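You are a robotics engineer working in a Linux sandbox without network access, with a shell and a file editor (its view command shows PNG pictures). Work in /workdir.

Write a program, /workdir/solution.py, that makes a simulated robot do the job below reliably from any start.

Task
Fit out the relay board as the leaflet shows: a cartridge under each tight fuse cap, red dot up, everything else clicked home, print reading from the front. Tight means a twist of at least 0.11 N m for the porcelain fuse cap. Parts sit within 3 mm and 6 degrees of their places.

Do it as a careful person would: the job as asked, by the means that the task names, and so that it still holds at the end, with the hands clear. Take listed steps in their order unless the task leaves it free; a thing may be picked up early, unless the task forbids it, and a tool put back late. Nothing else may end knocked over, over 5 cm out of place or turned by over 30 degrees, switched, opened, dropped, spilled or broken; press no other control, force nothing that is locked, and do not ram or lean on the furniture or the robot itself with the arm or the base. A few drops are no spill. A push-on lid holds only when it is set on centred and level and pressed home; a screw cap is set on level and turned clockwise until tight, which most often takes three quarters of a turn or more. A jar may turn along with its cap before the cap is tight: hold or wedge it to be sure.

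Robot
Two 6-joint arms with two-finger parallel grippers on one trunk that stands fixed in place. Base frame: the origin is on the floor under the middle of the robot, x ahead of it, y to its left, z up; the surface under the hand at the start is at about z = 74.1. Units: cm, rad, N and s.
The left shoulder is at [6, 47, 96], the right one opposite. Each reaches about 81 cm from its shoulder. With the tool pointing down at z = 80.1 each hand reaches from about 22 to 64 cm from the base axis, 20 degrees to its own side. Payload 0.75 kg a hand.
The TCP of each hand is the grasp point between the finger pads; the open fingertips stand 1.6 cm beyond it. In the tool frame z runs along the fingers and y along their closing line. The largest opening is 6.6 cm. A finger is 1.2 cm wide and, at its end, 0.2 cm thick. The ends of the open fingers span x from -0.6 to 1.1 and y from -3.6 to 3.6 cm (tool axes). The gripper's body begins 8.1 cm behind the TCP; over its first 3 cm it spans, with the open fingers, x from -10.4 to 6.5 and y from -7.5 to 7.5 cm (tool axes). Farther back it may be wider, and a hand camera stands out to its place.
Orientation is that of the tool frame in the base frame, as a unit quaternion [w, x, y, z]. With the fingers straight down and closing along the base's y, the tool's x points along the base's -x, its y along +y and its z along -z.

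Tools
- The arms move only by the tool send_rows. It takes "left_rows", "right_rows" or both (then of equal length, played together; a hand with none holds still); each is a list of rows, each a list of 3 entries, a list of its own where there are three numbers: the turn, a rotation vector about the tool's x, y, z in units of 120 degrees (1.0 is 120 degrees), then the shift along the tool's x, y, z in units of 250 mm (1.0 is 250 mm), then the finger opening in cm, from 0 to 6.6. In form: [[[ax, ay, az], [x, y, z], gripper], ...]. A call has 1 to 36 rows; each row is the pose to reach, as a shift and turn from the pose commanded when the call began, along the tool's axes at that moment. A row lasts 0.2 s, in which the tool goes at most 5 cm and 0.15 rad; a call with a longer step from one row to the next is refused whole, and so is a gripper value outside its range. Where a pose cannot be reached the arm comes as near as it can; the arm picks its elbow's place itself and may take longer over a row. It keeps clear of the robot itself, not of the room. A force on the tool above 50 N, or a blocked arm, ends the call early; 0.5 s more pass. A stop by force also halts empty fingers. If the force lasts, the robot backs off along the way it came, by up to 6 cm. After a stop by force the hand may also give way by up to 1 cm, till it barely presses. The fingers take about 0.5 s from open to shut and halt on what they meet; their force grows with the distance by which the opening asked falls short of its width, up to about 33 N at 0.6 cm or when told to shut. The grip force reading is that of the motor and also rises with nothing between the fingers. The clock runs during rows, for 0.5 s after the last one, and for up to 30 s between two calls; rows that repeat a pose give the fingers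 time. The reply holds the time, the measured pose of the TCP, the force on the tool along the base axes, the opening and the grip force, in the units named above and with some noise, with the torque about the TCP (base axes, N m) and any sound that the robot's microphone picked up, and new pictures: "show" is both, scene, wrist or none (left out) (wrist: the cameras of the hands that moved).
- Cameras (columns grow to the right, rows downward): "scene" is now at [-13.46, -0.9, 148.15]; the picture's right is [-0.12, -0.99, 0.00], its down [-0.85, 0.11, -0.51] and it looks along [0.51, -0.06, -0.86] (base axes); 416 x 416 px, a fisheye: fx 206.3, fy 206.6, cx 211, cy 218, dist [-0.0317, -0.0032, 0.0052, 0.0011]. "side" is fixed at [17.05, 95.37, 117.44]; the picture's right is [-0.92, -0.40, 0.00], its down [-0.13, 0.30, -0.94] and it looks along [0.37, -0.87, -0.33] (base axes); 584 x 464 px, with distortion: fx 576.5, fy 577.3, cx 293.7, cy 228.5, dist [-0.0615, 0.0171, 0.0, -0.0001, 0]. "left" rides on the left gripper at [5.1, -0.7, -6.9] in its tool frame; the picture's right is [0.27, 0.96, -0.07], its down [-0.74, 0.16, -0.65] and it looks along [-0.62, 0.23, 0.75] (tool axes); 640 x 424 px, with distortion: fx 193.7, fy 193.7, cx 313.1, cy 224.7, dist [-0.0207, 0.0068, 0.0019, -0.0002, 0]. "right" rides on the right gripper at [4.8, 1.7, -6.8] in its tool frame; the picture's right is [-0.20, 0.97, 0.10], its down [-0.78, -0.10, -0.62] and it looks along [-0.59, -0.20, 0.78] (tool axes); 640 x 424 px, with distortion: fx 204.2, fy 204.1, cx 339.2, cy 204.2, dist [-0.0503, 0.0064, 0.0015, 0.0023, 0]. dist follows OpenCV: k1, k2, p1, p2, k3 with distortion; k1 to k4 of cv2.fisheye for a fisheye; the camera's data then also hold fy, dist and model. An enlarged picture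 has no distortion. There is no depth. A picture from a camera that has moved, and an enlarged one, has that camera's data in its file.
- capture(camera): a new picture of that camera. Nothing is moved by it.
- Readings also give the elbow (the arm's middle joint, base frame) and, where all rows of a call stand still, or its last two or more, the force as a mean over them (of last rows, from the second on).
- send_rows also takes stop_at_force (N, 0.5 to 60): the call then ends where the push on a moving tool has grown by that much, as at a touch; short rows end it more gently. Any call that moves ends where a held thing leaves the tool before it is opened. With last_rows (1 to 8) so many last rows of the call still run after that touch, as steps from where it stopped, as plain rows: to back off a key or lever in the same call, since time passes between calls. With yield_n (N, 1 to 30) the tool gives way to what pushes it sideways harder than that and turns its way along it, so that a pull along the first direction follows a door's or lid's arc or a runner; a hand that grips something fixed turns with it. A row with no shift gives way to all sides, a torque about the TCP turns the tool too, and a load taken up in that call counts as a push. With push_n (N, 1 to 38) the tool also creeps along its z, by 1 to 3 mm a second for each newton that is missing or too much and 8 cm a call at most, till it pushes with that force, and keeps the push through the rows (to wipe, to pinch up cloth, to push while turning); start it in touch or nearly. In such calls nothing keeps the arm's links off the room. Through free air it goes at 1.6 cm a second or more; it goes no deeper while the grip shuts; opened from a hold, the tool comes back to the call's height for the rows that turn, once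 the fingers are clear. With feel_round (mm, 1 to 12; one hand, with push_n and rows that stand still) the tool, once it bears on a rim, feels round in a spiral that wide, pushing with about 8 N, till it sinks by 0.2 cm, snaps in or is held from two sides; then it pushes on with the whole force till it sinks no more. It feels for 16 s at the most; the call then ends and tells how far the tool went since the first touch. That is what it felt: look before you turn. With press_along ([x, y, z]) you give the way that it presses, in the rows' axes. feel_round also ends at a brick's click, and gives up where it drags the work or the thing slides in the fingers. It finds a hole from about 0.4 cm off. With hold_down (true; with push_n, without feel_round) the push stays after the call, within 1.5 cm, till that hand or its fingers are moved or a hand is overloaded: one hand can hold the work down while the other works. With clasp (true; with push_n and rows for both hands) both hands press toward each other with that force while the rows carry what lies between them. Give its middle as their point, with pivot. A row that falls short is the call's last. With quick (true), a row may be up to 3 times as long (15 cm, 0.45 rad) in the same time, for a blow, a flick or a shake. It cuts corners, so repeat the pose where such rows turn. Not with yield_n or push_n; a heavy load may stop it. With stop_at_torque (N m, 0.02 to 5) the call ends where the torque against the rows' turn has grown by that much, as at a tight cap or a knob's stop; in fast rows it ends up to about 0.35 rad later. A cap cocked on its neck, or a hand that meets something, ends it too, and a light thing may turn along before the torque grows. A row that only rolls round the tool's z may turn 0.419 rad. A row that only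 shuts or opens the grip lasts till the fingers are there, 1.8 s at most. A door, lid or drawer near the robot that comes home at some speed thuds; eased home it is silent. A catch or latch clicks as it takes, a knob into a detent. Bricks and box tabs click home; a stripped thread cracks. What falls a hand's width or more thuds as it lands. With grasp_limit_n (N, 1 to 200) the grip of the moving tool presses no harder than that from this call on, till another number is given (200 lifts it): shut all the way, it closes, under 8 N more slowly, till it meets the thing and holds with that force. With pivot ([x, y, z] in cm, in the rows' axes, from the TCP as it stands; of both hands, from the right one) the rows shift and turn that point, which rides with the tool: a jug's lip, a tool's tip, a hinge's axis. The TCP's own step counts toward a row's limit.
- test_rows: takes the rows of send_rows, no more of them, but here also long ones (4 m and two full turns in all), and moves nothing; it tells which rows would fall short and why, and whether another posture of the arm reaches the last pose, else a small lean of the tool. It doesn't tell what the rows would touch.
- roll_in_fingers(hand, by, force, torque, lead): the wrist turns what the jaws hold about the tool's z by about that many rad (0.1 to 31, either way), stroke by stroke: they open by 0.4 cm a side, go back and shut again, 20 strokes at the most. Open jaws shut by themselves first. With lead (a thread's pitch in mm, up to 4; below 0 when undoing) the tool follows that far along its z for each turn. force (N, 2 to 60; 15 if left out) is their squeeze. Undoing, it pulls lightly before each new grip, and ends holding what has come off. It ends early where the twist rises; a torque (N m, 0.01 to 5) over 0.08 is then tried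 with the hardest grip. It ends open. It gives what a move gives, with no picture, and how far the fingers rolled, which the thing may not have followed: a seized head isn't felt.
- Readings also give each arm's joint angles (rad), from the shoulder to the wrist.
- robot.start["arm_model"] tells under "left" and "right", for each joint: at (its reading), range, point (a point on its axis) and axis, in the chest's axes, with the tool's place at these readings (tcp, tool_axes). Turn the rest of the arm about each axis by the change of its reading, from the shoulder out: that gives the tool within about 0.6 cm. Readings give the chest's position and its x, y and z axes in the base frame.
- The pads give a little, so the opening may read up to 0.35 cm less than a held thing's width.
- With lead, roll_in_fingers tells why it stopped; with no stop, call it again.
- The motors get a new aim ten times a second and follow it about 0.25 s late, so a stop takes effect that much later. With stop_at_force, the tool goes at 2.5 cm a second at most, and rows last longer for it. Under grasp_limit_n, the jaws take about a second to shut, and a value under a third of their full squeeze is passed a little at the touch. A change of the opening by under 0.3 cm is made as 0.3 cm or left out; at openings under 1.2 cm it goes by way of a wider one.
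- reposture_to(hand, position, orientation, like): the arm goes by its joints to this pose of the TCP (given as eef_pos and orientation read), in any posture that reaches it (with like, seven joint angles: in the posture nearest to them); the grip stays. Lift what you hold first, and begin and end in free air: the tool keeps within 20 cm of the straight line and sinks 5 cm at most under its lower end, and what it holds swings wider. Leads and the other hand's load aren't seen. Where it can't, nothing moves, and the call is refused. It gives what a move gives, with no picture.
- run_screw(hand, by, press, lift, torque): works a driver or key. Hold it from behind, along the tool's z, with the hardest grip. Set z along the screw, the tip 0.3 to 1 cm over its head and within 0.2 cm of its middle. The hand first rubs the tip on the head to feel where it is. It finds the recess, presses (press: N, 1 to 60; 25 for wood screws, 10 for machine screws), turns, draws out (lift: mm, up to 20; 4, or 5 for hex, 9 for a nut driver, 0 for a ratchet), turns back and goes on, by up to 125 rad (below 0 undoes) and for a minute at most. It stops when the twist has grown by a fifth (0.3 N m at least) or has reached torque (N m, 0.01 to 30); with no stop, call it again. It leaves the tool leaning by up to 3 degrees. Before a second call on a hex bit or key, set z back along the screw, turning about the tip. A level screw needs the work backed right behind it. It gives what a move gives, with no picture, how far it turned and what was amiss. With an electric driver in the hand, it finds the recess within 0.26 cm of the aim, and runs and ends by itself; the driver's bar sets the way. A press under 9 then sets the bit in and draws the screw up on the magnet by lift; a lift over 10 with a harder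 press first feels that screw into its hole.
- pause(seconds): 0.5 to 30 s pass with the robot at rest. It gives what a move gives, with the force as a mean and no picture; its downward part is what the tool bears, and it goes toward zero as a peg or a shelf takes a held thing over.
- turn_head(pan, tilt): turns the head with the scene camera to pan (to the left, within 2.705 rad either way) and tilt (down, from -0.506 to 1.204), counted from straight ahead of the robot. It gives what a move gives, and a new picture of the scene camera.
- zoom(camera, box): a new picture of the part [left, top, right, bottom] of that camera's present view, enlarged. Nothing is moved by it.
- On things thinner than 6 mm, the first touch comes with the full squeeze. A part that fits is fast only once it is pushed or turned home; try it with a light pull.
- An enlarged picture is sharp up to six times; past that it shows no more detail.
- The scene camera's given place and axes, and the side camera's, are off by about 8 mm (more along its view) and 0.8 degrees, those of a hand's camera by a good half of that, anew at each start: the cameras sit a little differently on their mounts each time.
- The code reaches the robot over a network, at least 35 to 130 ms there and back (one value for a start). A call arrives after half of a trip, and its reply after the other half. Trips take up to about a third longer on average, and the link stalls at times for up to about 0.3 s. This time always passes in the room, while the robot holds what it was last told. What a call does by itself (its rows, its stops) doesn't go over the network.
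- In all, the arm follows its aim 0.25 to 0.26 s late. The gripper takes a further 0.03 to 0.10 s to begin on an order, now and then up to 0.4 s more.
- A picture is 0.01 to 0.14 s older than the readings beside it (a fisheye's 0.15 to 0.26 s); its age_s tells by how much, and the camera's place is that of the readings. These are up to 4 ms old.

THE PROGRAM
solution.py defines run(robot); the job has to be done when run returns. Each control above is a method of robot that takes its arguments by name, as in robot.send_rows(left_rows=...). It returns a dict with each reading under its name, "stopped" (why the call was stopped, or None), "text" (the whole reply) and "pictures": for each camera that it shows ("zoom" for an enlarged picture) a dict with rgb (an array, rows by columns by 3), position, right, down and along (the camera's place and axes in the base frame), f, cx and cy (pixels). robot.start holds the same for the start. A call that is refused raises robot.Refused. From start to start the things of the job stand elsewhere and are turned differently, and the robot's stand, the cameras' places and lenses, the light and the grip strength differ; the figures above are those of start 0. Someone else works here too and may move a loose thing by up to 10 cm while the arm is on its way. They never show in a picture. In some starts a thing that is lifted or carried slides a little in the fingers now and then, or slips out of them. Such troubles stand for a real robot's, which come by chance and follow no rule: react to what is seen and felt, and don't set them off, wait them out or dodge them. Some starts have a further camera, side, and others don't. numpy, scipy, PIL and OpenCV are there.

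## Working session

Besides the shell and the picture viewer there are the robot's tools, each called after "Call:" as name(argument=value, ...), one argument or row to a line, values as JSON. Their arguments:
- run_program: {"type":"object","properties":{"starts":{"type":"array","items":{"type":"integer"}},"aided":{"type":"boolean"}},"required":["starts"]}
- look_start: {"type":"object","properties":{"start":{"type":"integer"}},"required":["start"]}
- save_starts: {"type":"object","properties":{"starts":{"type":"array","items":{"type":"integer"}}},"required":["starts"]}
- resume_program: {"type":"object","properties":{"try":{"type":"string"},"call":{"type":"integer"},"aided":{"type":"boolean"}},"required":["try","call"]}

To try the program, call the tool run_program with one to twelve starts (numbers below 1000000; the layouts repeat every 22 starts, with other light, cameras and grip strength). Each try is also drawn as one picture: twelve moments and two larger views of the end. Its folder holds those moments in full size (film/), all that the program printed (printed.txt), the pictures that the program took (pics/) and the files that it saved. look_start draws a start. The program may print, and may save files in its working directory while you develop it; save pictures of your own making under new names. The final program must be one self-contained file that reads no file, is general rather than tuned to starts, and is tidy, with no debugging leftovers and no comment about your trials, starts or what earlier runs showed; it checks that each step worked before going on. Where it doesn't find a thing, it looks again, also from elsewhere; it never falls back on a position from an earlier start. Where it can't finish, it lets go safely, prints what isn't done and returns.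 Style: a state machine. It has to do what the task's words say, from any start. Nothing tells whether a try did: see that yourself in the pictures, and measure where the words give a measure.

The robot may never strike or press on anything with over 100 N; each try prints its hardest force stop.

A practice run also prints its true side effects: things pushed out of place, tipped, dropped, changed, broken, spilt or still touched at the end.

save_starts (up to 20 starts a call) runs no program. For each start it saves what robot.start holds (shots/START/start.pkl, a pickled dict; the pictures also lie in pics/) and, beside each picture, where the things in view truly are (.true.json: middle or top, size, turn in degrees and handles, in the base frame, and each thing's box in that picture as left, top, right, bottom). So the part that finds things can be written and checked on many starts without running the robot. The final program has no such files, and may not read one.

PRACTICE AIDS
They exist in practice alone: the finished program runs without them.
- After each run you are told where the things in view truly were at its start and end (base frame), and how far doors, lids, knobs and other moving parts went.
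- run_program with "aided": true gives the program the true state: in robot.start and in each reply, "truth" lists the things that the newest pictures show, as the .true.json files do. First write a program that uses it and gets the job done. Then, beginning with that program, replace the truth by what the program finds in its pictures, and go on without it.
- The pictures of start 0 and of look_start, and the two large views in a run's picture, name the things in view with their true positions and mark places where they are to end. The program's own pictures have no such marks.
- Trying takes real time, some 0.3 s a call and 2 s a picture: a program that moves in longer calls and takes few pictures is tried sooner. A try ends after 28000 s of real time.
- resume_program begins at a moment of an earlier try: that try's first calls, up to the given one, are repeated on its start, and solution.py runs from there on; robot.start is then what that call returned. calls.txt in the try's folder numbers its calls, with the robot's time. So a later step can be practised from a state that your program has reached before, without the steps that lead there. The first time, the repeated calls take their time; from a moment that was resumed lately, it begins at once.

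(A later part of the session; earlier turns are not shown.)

```bash
cd /workdir && python - <<'E'
import sys;sys.path.insert(0,'dev')
from ed import *
ed('f','''    shares = [fit_edges([near], shape, place, place, spread(0.1, 1, axes), others, (3,))[1] for near in nears]
    likenesses = [locate(view, shape, place, 0.3, [0], others, density)[0][0] for view, density in zip(views, densities)]
    return np.mean(shares) + np.mean(likenesses), place
''','''    scores = [fit_edges([near], shape, place, place, spread(0.1, 1, axes), others, (3,))[1]
              + locate(view, shape, place, 0.3, [0], others, density)[0][0] for view, near, density in zip(views, nears, densities)]
    return (np.mean(scores) + np.median(scores)) / 2, place
''')
E
cat > tmp/d8.py <<'E'
import sys;sys.path.insert(0,'/workdir/dev')
from cases import *
from multiprocessing import Pool
S=module('h');C=cases(S);G=pickle.load(open('tmp/ident.pkl','rb'))
def one(i):
    d=C[i];S,j=job_at(d.run,d.n-1);b=j.bench;b.mishaps=[];k=b.kinds[d.kind];p=S.Part(k,G[i][1]);b.parts.append(p);o=[];t=time.time();m0=p.middle;l=S.lean_of(p.place)/S.DEG
    b.clutter=[c for c in b.clutter if np.linalg.norm((c[1][:3,3]-m0)[:2])>4 or c[0].high[2]>20]
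    for n in range(7):
        m=S.plan_move(b,j.arms,p,b.open_seats(k)[0]) or next(filter(None,S.plan_clearing(b,j.arms,p)),None)
        if not m: o.append('NONE');break
        o.append('%s%s%s%.0f'%('' if m.part is p else 'x',m.purpose[0],m.grasp.arm.name[0].upper(),m.cost));m.part.place=m.goal
        if m.purpose=='fit': break
    return '%d:%s t%.0f %s %s'%(i,k.name.split()[-1][:4] if d.kind<7 else 'term',l,(m0-(0,0,b.table)).round(1) if not o[-1][0]=='f' else '',' '.join(o))
print(' | '.join(Pool(2).map(one,list(map(int,sys.argv[1:])) or [i for i in G if i!=18],1)))
E
time python tmp/d8.py
```

```text
multiprocessing.pool.RemoteTraceback: 
"""
Traceback (most recent call last):
  File "/workdir/tmp/d8.py", line 6, in one
    d=C[i];S,j=job_at(d.run,d.n-1);b=j.bench;b.mishaps=[];k=b.kinds[d.kind];p=S.Part(k,G[i][1]);b.parts.append(p);o=[];t=time.time();m0=p.middle;l=S.lean_of(p.place)/S.DEG
               ~~~~~~^^^^^^^^^^^^^
  File "/workdir/dev/lib.py", line 84, in job_at
    j=m.Job(robot);j.state=m.restore(j,st[n],st.get(-1)).__name__;return m,j
                           ~~~~~~~~~^^^^^^^^^^^^^^^^^^^^
  File "/workdir/tmp/_D.py", line 2171, in restore
    return getattr(j,d['state'])
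AttributeError: 'Job' object has no attribute 'collect'
"""

The above exception was the direct cause of the following exception:

Traceback (most recent call last):
  File "/workdir/tmp/d8.py", line 14, in <module>
    print(' | '.join(Pool(2).map(one,list(map(int,sys.argv[1:])) or [i for i in G if i!=18],1)))
                     ~~~~~~~~~~~^^^^^^^^^^^^^^^^^^^^^^^^^^^^^^^^^^^^^^^^^^^^^^^^^^^^^^^^^^^^^^
AttributeError: 'Job' object has no attribute 'collect'

real	0m2.653s
user	0m4.529s
sys	0m0.224s
```

```bash
cd /workdir && sed -i "s/return getattr(j,d\['state'\])/return getattr(j,d['state'],j.choose)/" dev/dbg.py && time python tmp/d8.py 2>&1 | tail -5
```

```text
0:cart t88  sL5 fL3 | 1:cap t179  sL3 sR4 sL1 fL7 | 2:term t89  sL7 sL4 fR1 | 3:cove t76 [53.5 -2.1  2.5] NONE | 4:bloc t91  sR5 sL6 fR2 | 5:time t89  sR0 sR4 fR1 | 6:rela t89 [20.5 14.7  1.1] NONE | 7:cart t89  sL8 sL2 fL2 | 8:cove t6  fL0 | 14:cart t90  sL5 fL1 | 16:time t90  sR1 sR5 fR2 | 17:rela t45  sL1 fL0 | 20:cap t87  sL5 sL0 fL5 | 21:term t90  sL7 sL3 fL1 | 22:time t88  sR3 sR0 sR4 fR1 | 23:rela t90  sL2 fL2 | 25:bloc t179  sL6 sL3 sR4 fR3 | 33:rela t90  sL3 fL1 | 34:time t90  sL0 fR7 | 39:cart t89  sL5 fL3 | 40:cap t87  sL4 sR1 fL8 | 41:time t90  sR1 sR3 fR0 | 43:rela t88  sL14 sR6 sR2 sR4 fL1 | 45:term t179  sL7 sR3 sR3 sR1 fL1 | 46:cart t90  sL2 fL3 | 47:rela t39 [47.9 15.5  3.6] NONE | 48:cove t174 [35.4  7.7  1.3] NONE | 49:time t91  sR3 sR0 fR2 | 50:cap t179 [64.9  4.4  2. ] NONE | 52:rela t91  sL1 sR3 fL0 | 56:time t90  sR4 sR1 fR1 | 57:cap t86  sL5 sL0 fL8 | 59:cove t27  sR3 fL1 | 60:term t91  sL7 sL2 fL1 | 62:cap t87  sL7 sL0 fL5 | 63:bloc t90  sL5 sL1 sL5 fL2 | 64:rela t91  sL5 sL1 fL0 | 65:cart t90  sL3 fL2 | 66:time t51 [53.2 -7.3  4.8] NONE | 67:rela t137  sL3 sL5 sL1 fL0 | 68:cap t89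 [68.6  4.3  1.7] NONE | 69:cove t23 [56.8  4.   2. ] NONE | 70:bloc t179  sR1 sR3 sR3 fR2 | 71:cart t90  sL4 fL2 | 72:cap t83  sL5 sL4 sL2 fL5 | 74:bloc t139  sL5 sL2 sL3 sL4 fL2 | 76:time t91 [ 59.5 -15.5   2.1] NONE | 77:term t80  sL12 sL9 sL7 fL1
real	1m19.196s
user	2m36.508s
sys	0m0.187s
```

```bash
cd /workdir && cat > tmp/e6.py <<'E'
import sys;sys.path.insert(0,'dev')
from ed import *
ed('g','abs(tool[2, 1]) > 0.45','abs(tool[2, 1]) > 0.7')
ed('g','fallen_grasps(part, range(25, 66, 10), arms, bench.scale), obstacles)','fallen_grasps(part, range(25, 116, 10), arms, bench.scale), obstacles)')
ed('g','''    heights = (part.kind.holds[0].height, part.kind.shape.middle[2] / scale)
''','''    heights = (part.kind.holds[0].height, part.kind.shape.middle[2] / scale, part.kind.shape.low[2] / scale + 1.2)
''')
edfun('g','plan_drag','''
def plan_drag(arms, part, obstacles):
    """Hooking the fingertips over the far edge of a part and drawing it within reach; None if that is no help."""
    arm = min(arms, key=lambda arm: norm(arm.shoulder - part.middle))
    inward, shape = (arm.shoulder - part.middle) * [1, 1, 0], part.kind.shape
    if norm(inward) < 56.5:
        return None
    hull = apply(part.place, shape.hull())
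    outline = np.c_[hull[:, :2], np.maximum(hull[:, 2], hull[:, 2].min() + 0.8)]
    ways = [apply(turn(z=veer), unit(inward)) * (norm(inward) - 53.5) / np.cos(1.2 * veer)
            for veer in np.array([0, -12, 12, -24, 24, -36, 36]) * DEG]
    room, way = max(((min(obstacles.clearance(outline + share * way, 0.7) for share in (0.25, 0.5, 0.75, 1)), way)
                     for way in ways), key=first)
    edge = ((shape.high - shape.middle) / np.maximum(np.abs(unit(inward) @ part.place[:3, :3]), 0.01)).min()
    bearing, moves = np.arctan2(-inward[1], -inward[0]) / DEG, []
    for (rank, beyond), tilt in itertools.product(enumerate((1.0, 0.6, 0.3, -edge)), range(10, 61, 2)):
        top = np.r_[part.middle[:2], hull[:, 2].max()] - unit(inward) * (edge + beyond)
        start, end = (hand_pose(point, bearing, lean) @ shift(-FINGER[-1][2], 0, -FINGER[-1][0])
                      for point, lean in ((top, tilt), (top + way, max(tilt - 1.5 * norm(way), 10))))
        touch = Grasp(arm, inv(part.place) @ start, 2.5 if part.kind.is_slender else 1.3, 10 + 2 * rank ** 2 + (tilt / 20) ** 2)
        cost = sum(strain(arm, between(start, end, share), touch.width, obstacles) for share in np.linspace(0, 1, 5))
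        moves.append(Move(part, touch, np.eye(4), end @ inv(touch.pose), touch.cost + cost, "drag"))
    return cheapest(moves) if room > -1 else None
''')
ed('g','''    return cheapest([move, *detours(part, best_picks(part, grasps, obstacles), sequels, obstacles)])
''','''    moves = [move, *detours(part, best_picks(part, grasps, obstacles), sequels, obstacles)]
    return cheapest(moves) or plan_drag(arms, part, obstacles)
''')
ed('g','''        moves += detours(part, picks, ends, obstacles)
    return cheapest(moves)
''','''        moves += detours(part, picks, ends, obstacles)
    return cheapest(moves)
''')
ed('g','''    if kind.is_slender and picks[0][0] > 4.5 and (drag''','''    if picks[0][0] > (4.5 if kind.is_slender else 30) and not is_in_seat and (drag''')
E
python tmp/e6.py; python tmp/d8.py 3 6 47 48 50 66 68 69 76 43 77 2 21 2>&1 | tail -3
```

```text
3:cove t76 [53.5 -2.1  2.5] NONE | 6:rela t89 [20.5 14.7  1.1] NONE | 47:rela t39 [47.9 15.5  3.6] NONE | 48:cove t174 [35.4  7.7  1.3] NONE | 50:cap t179 [64.9  4.4  2. ] NONE | 66:time t51  dR12 sR1 fR1 | 68:cap t89 [68.6  4.3  1.7] NONE | 69:cove t23 [56.8  4.   2. ] NONE | 76:time t91  dR12 sR5 sR6 fR3 | 43:rela t88  sL13 sR6 sR2 sR4 fL1 | 77:term t80  sL12 sL8 sL7 fL1 | 2:term t89  sL7 sL4 fR1 | 21:term t90  sL7 sL3 fL1
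```

```bash
cd /workdir && cat > tmp/d9.py <<'E'
import sys;sys.path.insert(0,'/workdir/dev')
from cases import *
S=module('h');C=cases(S);G=pickle.load(open('tmp/ident.pkl','rb'))
for i in map(int,sys.argv[1:]):
    d=C[i];S,j=job_at(d.run,d.n-1);b=j.bench;b.mishaps=[];k=b.kinds[d.kind];p=S.Part(k,G[i][1]);ob=b.obstacles();R=[]
    for g in S.fallen_grasps(p,range(-45,116,10),j.arms,b.scale):
        T=p.place@g.pose
        if T[2,2]>0: continue
        R.append((g.arm.backward(T) is not None,min(ob.clearance(S.apply(T,S.finger_points(round(g.width+.8,1)))),ob.clearance(S.apply(T,S.body_points(g.arm)))),ob.clearance(S.apply(T,S.finger_points(round(g.width+.8,1)))),g.width,T[2,1],T[2,2],np.linalg.norm(g.arm.wrist(T)),*S.apply(g.pose,S.PAD)))
    print(i,p.place[2,:3]);print(np.array(sorted(R,reverse=True)[:4]));print(np.array(sorted([r for r in R if not r[0] and r[1]>.1],key=lambda r:r[6])[:2]))
E
python tmp/d9.py 47 66 6
```

```text
47 [0.46 0.43 0.78]
[[ 1.   -0.22 -0.22  2.62  0.43 -0.9  50.87  0.49  0.    3.02]
 [ 1.   -0.22 -0.22  2.62 -0.43 -0.9  54.95  0.49 -0.    3.02]
 [ 1.   -0.22 -0.22  2.62 -0.43 -0.9  54.95  0.49 -0.    3.02]
 [ 1.   -0.22 -0.22  2.03  0.46 -0.49 57.88  0.    0.49  3.02]]
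[]
66 [ 0.78 -0.    0.63]
[[ 1.   -0.3  -0.3   4.16 -0.78 -0.63 58.77 -0.   -0.52  4.15]
 [ 1.   -0.3  -0.3   4.16 -0.78 -0.63 58.77 -0.   -0.52  4.15]
 [ 1.   -0.35 -0.35  5.21  0.   -0.72 54.13  0.52 -0.    2.53]
 [ 1.   -0.35 -0.35  4.16 -0.78 -0.61 56.71 -0.   -0.52  4.15]]
[]
6 [ 0.   -1.    0.02]
[[ 1.   -0.92 -0.63  1.93  0.   -0.59 52.9  -0.   -0.46  2.87]
 [ 1.   -1.07 -0.63  1.93  0.   -0.59 52.96  0.    0.    2.87]
 [ 1.   -1.11 -0.27  1.93  0.   -0.44 52.42 -0.   -0.46  2.87]
 [ 1.   -1.11 -0.27  1.93  0.   -0.44 52.42 -0.   -0.46  2.87]]
[]
```

```bash
cd /workdir && cat > tmp/e7.py <<'E'
import sys;sys.path.insert(0,'dev')
from ed import *
edfun('g','fallen_grasps','''
def fallen_grasps(part, leans, arms, scale):
    """Grasps all over a fallen part's sides; they lean by so many degrees from its present top towards the next."""
    shape, holds = part.kind.shape, []
    sides = shape.points[shape.points[:, 1] > shape.high[1] - 0.11, 2] / scale
    low, high = sides.min() + 0.45, sides.max() - 0.45
    for hold, along, up in itertools.product(part.kind.holds[:4], (0, -1, 1), (0, 0.4, 0.75, 1)):
        half = 1 if part.kind.is_round else min(shape.high[int(hold.yaw % 180 > 0)] / scale, 1.9)
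        holds.append(Hold(hold.yaw, hold.width, along * (half - 0.5), low + up * (high - low), abs(along) + 5 * (up - 0.55) ** 2))
    tilts = np.outer((-1, 1), np.subtract(180 if part.place[2, 2] < -0.7 else 90, leans)).ravel()
    return grasps_of(holds, np.unique(tilts), arms, scale, 0)
''')
edfun('g','grasps_of','''
def grasps_of(holds, tilts, arms, scale, tilt_cost=1):
    """All grasps at some holds. Those from which the camera sees the part's side cost least."""
    return [Grasp(arm, turn(z=hold.yaw * DEG) @ hand_pose((hold.along * scale, 0, hold.height * scale), 0, tilt) @ pose(-PAD),
                  hold.width * scale, hold.cost + tilt_cost * ((tilt - 10) / (35 if tilt > 10 else 20)) ** 2 + max(hold.width - 4.5, 0))
            for arm, hold, tilt in itertools.product(arms, holds, tilts)]
''')
ed('g','''fallen_grasps(part, [35], arms, bench.scale)]''','''fallen_grasps(part, [35], arms, bench.scale) if grasp.cost < 1]''')
ed('g','return cheapest(moves) if room > -1 else None','return cheapest(moves) if room > (-1 if part.kind.is_slender else 0) else None')
ed('g','''[rate(grasp, part.kind, part.place, obstacles) for grasp in grasps])[:20]''','''[rate(grasp, part.kind, part.place, obstacles) for grasp in grasps])[:30]''')
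E
python tmp/e7.py; time python tmp/d8.py 2>&1 | tail -3
```

```text
0:cart t88  sL5 fL3 | 1:cap t179  sL3 sL4 sL1 fL7 | 2:term t89 [32.7  4.2  0.9] xsL0 NONE | 3:cove t76 [53.5 -2.1  2.5] NONE | 4:bloc t91  sR3 sL6 fR2 | 5:time t89  sR1 sR4 fR1 | 6:rela t89 [20.5 14.7  1.1] NONE | 7:cart t89 [62.2 32.9  1. ] dL18 xsL0 xsL0 xsL0 xsL0 NONE | 8:cove t6  fL0 | 14:cart t90  sL6 fL1 | 16:time t90  sR1 sR5 fR2 | 17:rela t45  sL1 fL2 | 20:cap t87  sL5 sL1 fL5 | 21:term t90 [30.3 15.4  0.8] NONE | 22:time t88  sR3 sR0 sR4 fR1 | 23:rela t90  sL2 fL2 | 25:bloc t179  sL2 sR3 sR2 fR3 | 33:rela t90  sL3 fL1 | 34:time t90  sL1 fR7 | 39:cart t89  sL5 fL3 | 40:cap t87  sL4 sR1 fL8 | 41:time t90  sR2 fR2 | 43:rela t88 [52.1 11.7  3.9] NONE | 45:term t179 [36.2 10.5  1.3] xsL0 xsL0 NONE | 46:cart t90  sL2 fL3 | 47:rela t39 [47.9 15.5  3.6] NONE | 48:cove t174 [35.4  7.7  1.3] NONE | 49:time t91  sR4 sR1 fR2 | 50:cap t179 [64.9  4.4  2. ] NONE | 52:rela t91  sL1 sR3 fL0 | 56:time t90  sR4 sR1 fR1 | 57:cap t86  sL4 sL0 fL8 | 59:cove t27 [36.1  2.9  2.1] NONE | 60:term t91  xsL0 sL8 fL0 | 62:cap t87  sL7 sL0 fL5 | 63:bloc t90  sR6 sR5 fL2 | 64:rela t91  sL5 sL1 fL0 | 65:cart t90  sL3 fL2 | 66:time t51 [53.2 -7.3  4.8] NONE | 67:rela t137  sL3 sL5 sR1 sR3 fL0 | 68:cap t89 [68.6  4.3  1.7] NONE | 69:cove t23 [56.8  4.   2. ] NONE | 70:bloc t179  sR0 sR3 sR3 fR2 | 71:cart t90  sL5 fL2 | 72:cap t83 [65.1 27.9  1.5] sL5 sL4 sL4 sL4 sL4 sL4 sL4 | 74:bloc t139  sL5 sL6 sL3 sL5 fL2 | 76:time t91  dR12 sR5 sR6 fR3 | 77:term t80 [46.8 16.8  3.6] NONE
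real	2m27.127s
user	4m16.898s
sys	0m0.225s
```

```bash
cd /workdir && cat > tmp/e8.py <<'E'
import sys;sys.path.insert(0,'dev')
from ed import *
edfun('g','best_picks','''
def best_picks(part, grasps, obstacles):
    """The best of some grasps on a part where it is, no more than two from one direction."""
    directions = collections.defaultdict(list)
    for pick in ranked(grasps, [rate(grasp, part.kind, part.place, obstacles) for grasp in grasps]):
        directions[pick[1].arm, pick[1].pose[:3, :3].tobytes()].append(pick)
    return sorted((pick for picks in directions.values() for pick in picks[:2]), key=first)[:24]
''')
ed('g','def fallen_grasps(part, leans, arms, scale):','def fallen_grasps(part, leans, arms, scale, ups=(0, 0.35, 0.7, 1)):')
ed('g','(0, -1, 1), (0, 0.4, 0.75, 1)):','(0, -1, 1), ups):')
ed('g','''        half = 1 if part.kind.is_round else min(shape.high[int(hold.yaw % 180 > 0)] / scale, 1.9)
        holds.append(Hold(hold.yaw, hold.width, along * (half - 0.5), low''','''        room = 0.5 if part.kind.is_round else np.clip(shape.high[int(hold.yaw % 180 > 0)] / scale - 0.5, 0.5, 1.3)
        holds.append(Hold(hold.yaw, hold.width, along * room, low''')
ed('g','sides.max() - 0.45','sides.max() - 0.25')
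ed('g','fallen_grasps(part, [35], arms, bench.scale) if grasp.cost < 1]','fallen_grasps(part, [35], arms, bench.scale, [0.7])]')
ed('g','''    spins = [turn(z=2 * np.pi * i / kind.sides) for i in range(kind.sides)]
    strains = [strain(grasp.arm, place @ spin @ grasp.pose, grasp.width + 2 * FINGER_ROOM, obstacles) for spin in spins]
    return min(strains), spins[np.argmin(strains)]''','''    strains = [strain(grasp.arm, place @ spin @ grasp.pose, grasp.width + 2 * FINGER_ROOM, obstacles) for spin in kind.spins]
    return min(strains), kind.spins[np.argmin(strains)]''')
ed('f','''    def yaws(self, place, step):''','''    @functools.cached_property
    def spins(self):
        return [turn(z=2 * np.pi * i / self.sides) for i in range(self.sides)]

    def yaws(self, place, step):''')
E
python tmp/e8.py; time python tmp/d8.py 2 7 21 43 45 47 59 60 66 72 77 2>&1 | tail -3; python tmp/d9.py 47 66
```

```text
2:term t89  sL7 sL4 fR1 | 7:cart t89  sL8 sL2 fL2 | 21:term t90  sL7 sL3 fL1 | 43:rela t88  sL14 sR6 sR2 sR4 fL1 | 45:term t179 [36.2 10.5  1.3] xsL0 xsL0 NONE | 47:rela t39 [47.9 15.5  3.6] NONE | 59:cove t27 [36.1  2.9  2.1] NONE | 60:term t91  sL7 sL2 fL1 | 66:time t51 [53.2 -7.3  4.8] NONE | 72:cap t83  sL5 sL6 fL5 | 77:term t80  sL13 sR9 sR4 fR2
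47 [0.46 0.43 0.78]
[[ 1.    0.19  0.19  2.03  0.46 -0.49 57.77  0.    0.82  3.74]
 [ 1.    0.01  0.01  2.62  0.43 -0.88 48.11  0.    0.    3.74]
 [ 1.   -0.02 -0.02  2.62  0.43 -0.9  54.83  0.53  0.    3.74]
 [ 1.   -0.02 -0.02  2.62  0.43 -0.9  51.24  0.53  0.    3.74]]
[[ 0.    0.21  0.21  2.03 -0.46 -0.61 59.26  0.    0.82  3.74]
 [ 0.    0.11  0.11  2.03  0.46 -0.61 59.55  0.    0.82  3.74]]
66 [ 0.78 -0.    0.63]
[[ 1.    0.43  0.43  5.21  0.   -0.91 56.    1.36 -0.    1.75]
 [ 1.    0.36  0.36  5.21  0.   -0.83 54.67  1.36 -0.    1.75]
 [ 1.    0.35  0.35  5.21 -0.   -0.97 57.4   1.36  0.    1.75]
 [ 1.    0.32  0.32  5.21 -0.   -0.91 55.8   1.36  0.    1.75]]
[[ 0.    0.21  0.23  4.16  0.78 -0.63 61.25  0.    1.36  6.15]
 [ 0.    0.35  0.35  4.16 -0.78 -0.63 61.65  0.    1.36  6.15]]
real	0m24.530s
user	0m46.255s
sys	0m0.143s
```

```bash
cd /workdir && cat > tmp/d10.py <<'E'
import sys;sys.path.insert(0,'/workdir/dev')
from cases import *
S=module('h');C=cases(S);G=pickle.load(open('tmp/ident.pkl','rb'))
for i in map(int,sys.argv[1:]):
    d=C[i];S,j=job_at(d.run,d.n-1);b=j.bench;b.mishaps=[];k=b.kinds[d.kind];p=S.Part(k,G[i][1]);b.clutter=[c for c in b.clutter if np.linalg.norm((c[1][:3,3]-p.middle)[:2])>4 or c[0].high[2]>20];ob=b.obstacles()
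    print(i,[len(S.free_spots(k,[r],ob)) for r in k.rests()])
    for leans in (range(25,116,10),range(-45,46,15)):
        P=S.best_picks(p,S.fallen_grasps(p,leans,j.arms,b.scale),ob)
        print('  ',[(round(c,1),round(g.width,1),round(np.arccos(-g.pose[2,2])/S.DEG),S.apply(g.pose,S.PAD).round(1).tolist()) for c,g,_ in P[:24:5] if c<99])
E
python tmp/d10.py 45 47 59 66 | sed 's/np.float64//g'
```

```text
45 [128, 132, 132, 122, 122, 128]
   [((4.8), (3.8), 135, [0.0, 0.0, 1.4]), ((5.6), (3.8), 155, [0.0, 0.0, 1.4]), ((8.4), (3.8), 155, [0.0, 0.0, 1.4])]
   [((4.2), (3.8), 180, [-0.0, -0.5, 1.4]), ((4.3), (3.8), 165, [0.0, 0.0, 1.4]), ((4.8), (3.8), 165, [-0.0, -0.5, 1.4]), ((4.9), (3.8), 180, [0.0, 0.0, 1.4]), ((5.0), (3.8), 165, [0.0, 0.0, 1.4])]
47 [156, 156, 156, 156, 156, 156]
   []
   []
59 [43, 94, 43]
   [((1.0), (3.2), 5, [0.0, 0.0, 0.8]), ((1.2), (3.2), 15, [0.0, 0.0, 0.8]), ((1.6), (3.2), 15, [0.0, 0.0, 0.8]), ((2.1), (3.2), 5, [0.0, 0.0, 0.8]), ((2.7), (3.2), 25, [0.0, 0.0, 0.9])]
   [((6.6), (3.2), 45, [1.4, 0.0, 0.9])]
66 [144, 144, 144, 144, 144, 144]
   [((5.8), (5.2), 65, [1.4, 0.0, 1.7])]
   [((4.4), (5.2), 75, [1.4, -0.0, 1.7]), ((10.4), (5.2), 120, [1.4, -0.0, 1.7])]
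```

```bash
cd /workdir && cat > tmp/e9.py <<'E'
import sys;sys.path.insert(0,'dev')
from ed import *
edfun('g','fallen_grasps','''
def side_grasps(kind, tilts, arms, scale):
    """Grasps all over a part's sides, for one that has fallen."""
    shape, holds = kind.shape, [dataclasses.replace(hold, cost=0.5) for hold in kind.holds[:4]]
    sides = shape.points[shape.points[:, 1] > shape.high[1] - 0.11, 2] / scale
    low, high = sides.min() + 0.45, sides.max() - 0.25
    for hold, along, up in itertools.product(kind.holds[:4], (0, -1, 1), (0, 0.35, 0.7, 1)):
        room = 0.5 if kind.is_round else np.clip(shape.high[int(hold.yaw % 180 > 0)] / scale - 0.5, 0.5, 1.3)
        holds.append(Hold(hold.yaw, hold.width, along * room, low + up * (high - low), abs(along) + 5 * (up - 0.55) ** 2))
    return grasps_of(holds, tilts, arms, scale, 0)
''')
edfun('g','best_picks','''
def best_picks(part, grasps, obstacles):
    return ranked(grasps, [rate(grasp, part.kind, part.place, obstacles) for grasp in grasps])


def suited(picks, kind, rest):
    """The best of some ranked grasps that stay off the table with the part at rest on it, two from a direction at most."""
    directions = collections.defaultdict(list)
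    for cost, grasp, spin in itertools.takewhile(lambda pick: np.isfinite(pick[0]), picks):
        tips = finger_points(round(grasp.width + 2 * FINGER_ROOM, 1))
        if any(tool[2, 2] < -0.4 and abs(tool[2, 1]) < 0.3 and apply(tool, tips)[:, 2].min() > 0.1
               for tool in rest @ np.array(kind.spins) @ grasp.pose):
            directions[grasp.arm, grasp.pose[:3, :3].tobytes()].append((cost, grasp, spin))
    return sorted((pick for picks in directions.values() for pick in picks[:2]), key=first)[:30]
''')
ed('g','''    cost, grasp, spin, more, end = min(rated, key=lambda option: option[0] + option[3])
''','''    cost, grasp, spin, more, end = min(rated, key=lambda option: option[0] + option[3], default=(np.inf, None, None, 0, spot))
''')
edfun('g','free_spots','''
def free_spots(kind, rests, obstacles):
    """Poses in which a part can be set down: in front of the board, or beside it if there is little room."""
    hull, spots = kind.shape.hull(), []
    for rest in rests:
        for yaw in kind.yaws(rest, 30):
            places = (pose((x, y, obstacles.table), (0, 0, yaw)) @ rest for x, y in STAGING_SPOTS)
            spots += itertools.islice((spot for spot in places if obstacles.clearance(apply(shift(z=1.5) @ spot, hull)) > 1.2), 12)
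    return spots
''')
ed('g','STAGING_SPOTS = list(itertools.product((27, 32), range(-18, 19, 6)))','STAGING_SPOTS = [(x, y) for y in (0, 6, -6, 12, -12, 18, -18, 24, -24, 30) for x in (32, 27)] + [(38, -18), (38, 30)]')
edfun('g','detours','''
def detours(part, picks, sequels, rest, obstacles):
    """Moves to free spots; each costs as well what the best of some grasps for its sequel does."""
    for spot in free_spots(part.kind, [rest], obstacles):
        move = move_to(spot, part, picks, obstacles)
        if np.isfinite(move.cost):
            yield dataclasses.replace(move, cost=DETOUR + move.cost / 2 + move_to(spot, part, sequels, obstacles).cost)
''')
edfun('g','plan_righting','''
def plan_righting(bench, arms, part):
    """Standing a fallen part up, or laying it on a side where that can be done; else getting it into the open."""
    kind, obstacles = part.kind, bench.obstacles(part)
    upright, *sides, top = kind.rests()
    grasps = side_grasps(kind, range(-175, 180, 10), arms, bench.scale) + end_grasps(kind.shape, arms)
    picks, stands = best_picks(part, grasps, obstacles), free_spots(kind, [upright], obstacles)
    standing = suited(picks, kind, upright)
    moves = [move_to(spot, part, standing, obstacles) for spot in stands]
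    if all(move.cost > 2 * DETOUR for move in moves) and not kind.is_slender:
        grasps = side_grasps(kind, (-55, -45, -35, 35, 45, 55), arms, bench.scale)
        sequels = [(min([np.inf] + [rate(grasp, kind, spot, obstacles)[0] for spot in stands[::5]]), None) for grasp in grasps]
        for rest in sides:
            moves += detours(part, suited(picks, kind, rest), suited(ranked(grasps, sequels), kind, rest), rest, obstacles)
        if not cheapest(moves) and part.place[2, 2] < 0:
            sequels = [(grasp.cost, grasp, None) for grasp in side_grasps(kind, (-135, 135), arms, bench.scale)]
            moves += detours(part, suited(picks, kind, top), suited(sequels, kind, top), top, obstacles)
    return cheapest(moves) or plan_drag(arms, part, obstacles)
''')
ed('g','moves += detours(part, picks, ends, obstacles)','moves += detours(part, picks, ends, np.eye(4), obstacles)')
ed('g','arms, bench.scale), obstacles)\n            spots =','arms, bench.scale), obstacles)[:20]\n            spots =')
E
python tmp/e9.py; time python tmp/d8.py 2>&1 | tail -3
```

```text
0:cart t88  sL5 fL3 | 1:cap t179  sL6 sL1 fL7 | 2:term t89  sL9 sL4 fR1 | 3:cove t76 [53.5 -2.1  2.5] NONE | 4:bloc t91  sR2 sR6 fR3 | 5:time t89  sR1 sR4 fR1 | 6:rela t89 [20.5 14.7  1.1] NONE | 7:cart t89  sL8 sL2 fL2 | 8:cove t6  fL0 | 14:cart t90  sL6 fL1 | 16:time t90  sR1 fR4 | 17:rela t45  sL1 fL0 | 20:cap t87  sL5 sL0 fL5 | 21:term t90  sL8 sL3 fL1 | 22:time t88  sR3 sL0 fR1 | 23:rela t90  sL2 fL2 | 25:bloc t179  sL6 sR2 fR3 | 33:rela t90  sL2 fL1 | 34:time t90  sL1 fR4 | 39:cart t89  sL5 fL3 | 40:cap t87  sL4 sR1 fL8 | 41:time t90  sR1 sL3 fR0 | 43:rela t88  sL8 sR1 fL1 | 45:term t179  sL9 sR8 sL2 fL1 | 46:cart t90  sL2 fL2 | 47:rela t39 [47.9 15.5  3.6] NONE | 48:cove t174 [35.4  7.7  1.3] NONE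 | 49:time t91  sR4 sR1 sL4 fR1 | 50:cap t179 [64.9  4.4  2. ] NONE | 52:rela t91  sL1 fL0 | 56:time t90  sR4 sR1 fR1 | 57:cap t86  sL4 sL0 fL8 | 59:cove t27  sR2 fL1 | 60:term t91  sL7 sL2 fL1 | 62:cap t87  sL7 sL0 fL5 | 63:bloc t90  sR5 sR5 fL2 | 64:rela t91  sL5 sL1 fL0 | 65:cart t90  sL3 fL2 | 66:time t51  sR6 sR1 fR0 | 67:rela t137  sL6 sL1 fL0 | 68:cap t89 [68.6  4.3  1.7] NONE | 69:cove t23 [56.8  4.   2. ] NONE | 70:bloc t179  sR5 sL1 fR2 | 71:cart t90  sL5 fL2 | 72:cap t83  sL5 sL1 fL5 | 74:bloc t139  sL5 sR9 sR5 sR5 fL2 | 76:time t91  dR12 sR4 sR1 fR3 | 77:term t80  sL10 sL3 fL1
real	2m2.816s
user	3m57.777s
sys	0m0.265s
```

```bash
cd /workdir && ls && wc -l src/* && cat dev/build.py && cat dev/drop.py
```

```text
dev
pics
runs
shots
solution.py
src
start0
tmp
    77 src/a_geometry.py
    91 src/b_shapes.py
   182 src/c_models.py
   350 src/d_vision.py
   235 src/e_arm.py
   412 src/f_bench.py
   267 src/g_plan.py
   475 src/h_job.py
  2089 total
"""build.py [extra files...] [RUN:CALL] : sources (+ dev layers, + saved job state for resume_program) -> solution.py"""
import sys;sys.path.insert(0,'/workdir/dev')
from lib import *
def text(f):
    if ':' not in f: return open(f).read()
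    r,n=f.split(':');st=pickle.load(open(f'/workdir/runs/{r}/states.pkl','rb'));return 'RESUME=%r\n'%((int(n),pickle.dumps((st[int(n)],st.get(-1)))),)
open('/workdir/solution.py','w').write(plain(source())+''.join('\n\n'+text(f) for f in sys.argv[1:]))
compile(open('/workdir/solution.py').read(),'solution.py','exec')
# ---- dev layer: lets parts fall, to practise the recovery
LIMIT=7500;DROP={'rows':0,'done':set(),'rng':None}
_get=Spy.__getattr__
def _ga(s,k):
    f=_get(s,k)
    def g(**kw):
        n,DROP['rows']=DROP['rows'],0;key=[x for x in kw if x.endswith('_rows')][0];rows=kw[key][:n+2]
        for r in rows[-3:]: r[2]=min(JOB[0].arm.width+0.9,6.6)
        o=dict(f(**{key:rows}));o['stopped']='DROPPED at row %d'%n;return o
    return g if k=='send_rows' and DROP['rows'] else f
Spy.__getattr__=_ga
@wrapm(Job,'carry')
def _(s,go):
    DROP['rng']=rng=DROP['rng'] or np.random.default_rng(int(s.bench.board[1,3]*1e4)%9973);k=s.move.part.kind
    if k not in DROP['done']:
        DROP['done'].add(k)
        if rng.random()<(0.35 if 'relay' in k.name or 'terminal' in k.name else 0.7): DROP['rows']=int(rng.integers(4,11))
    return go()
```

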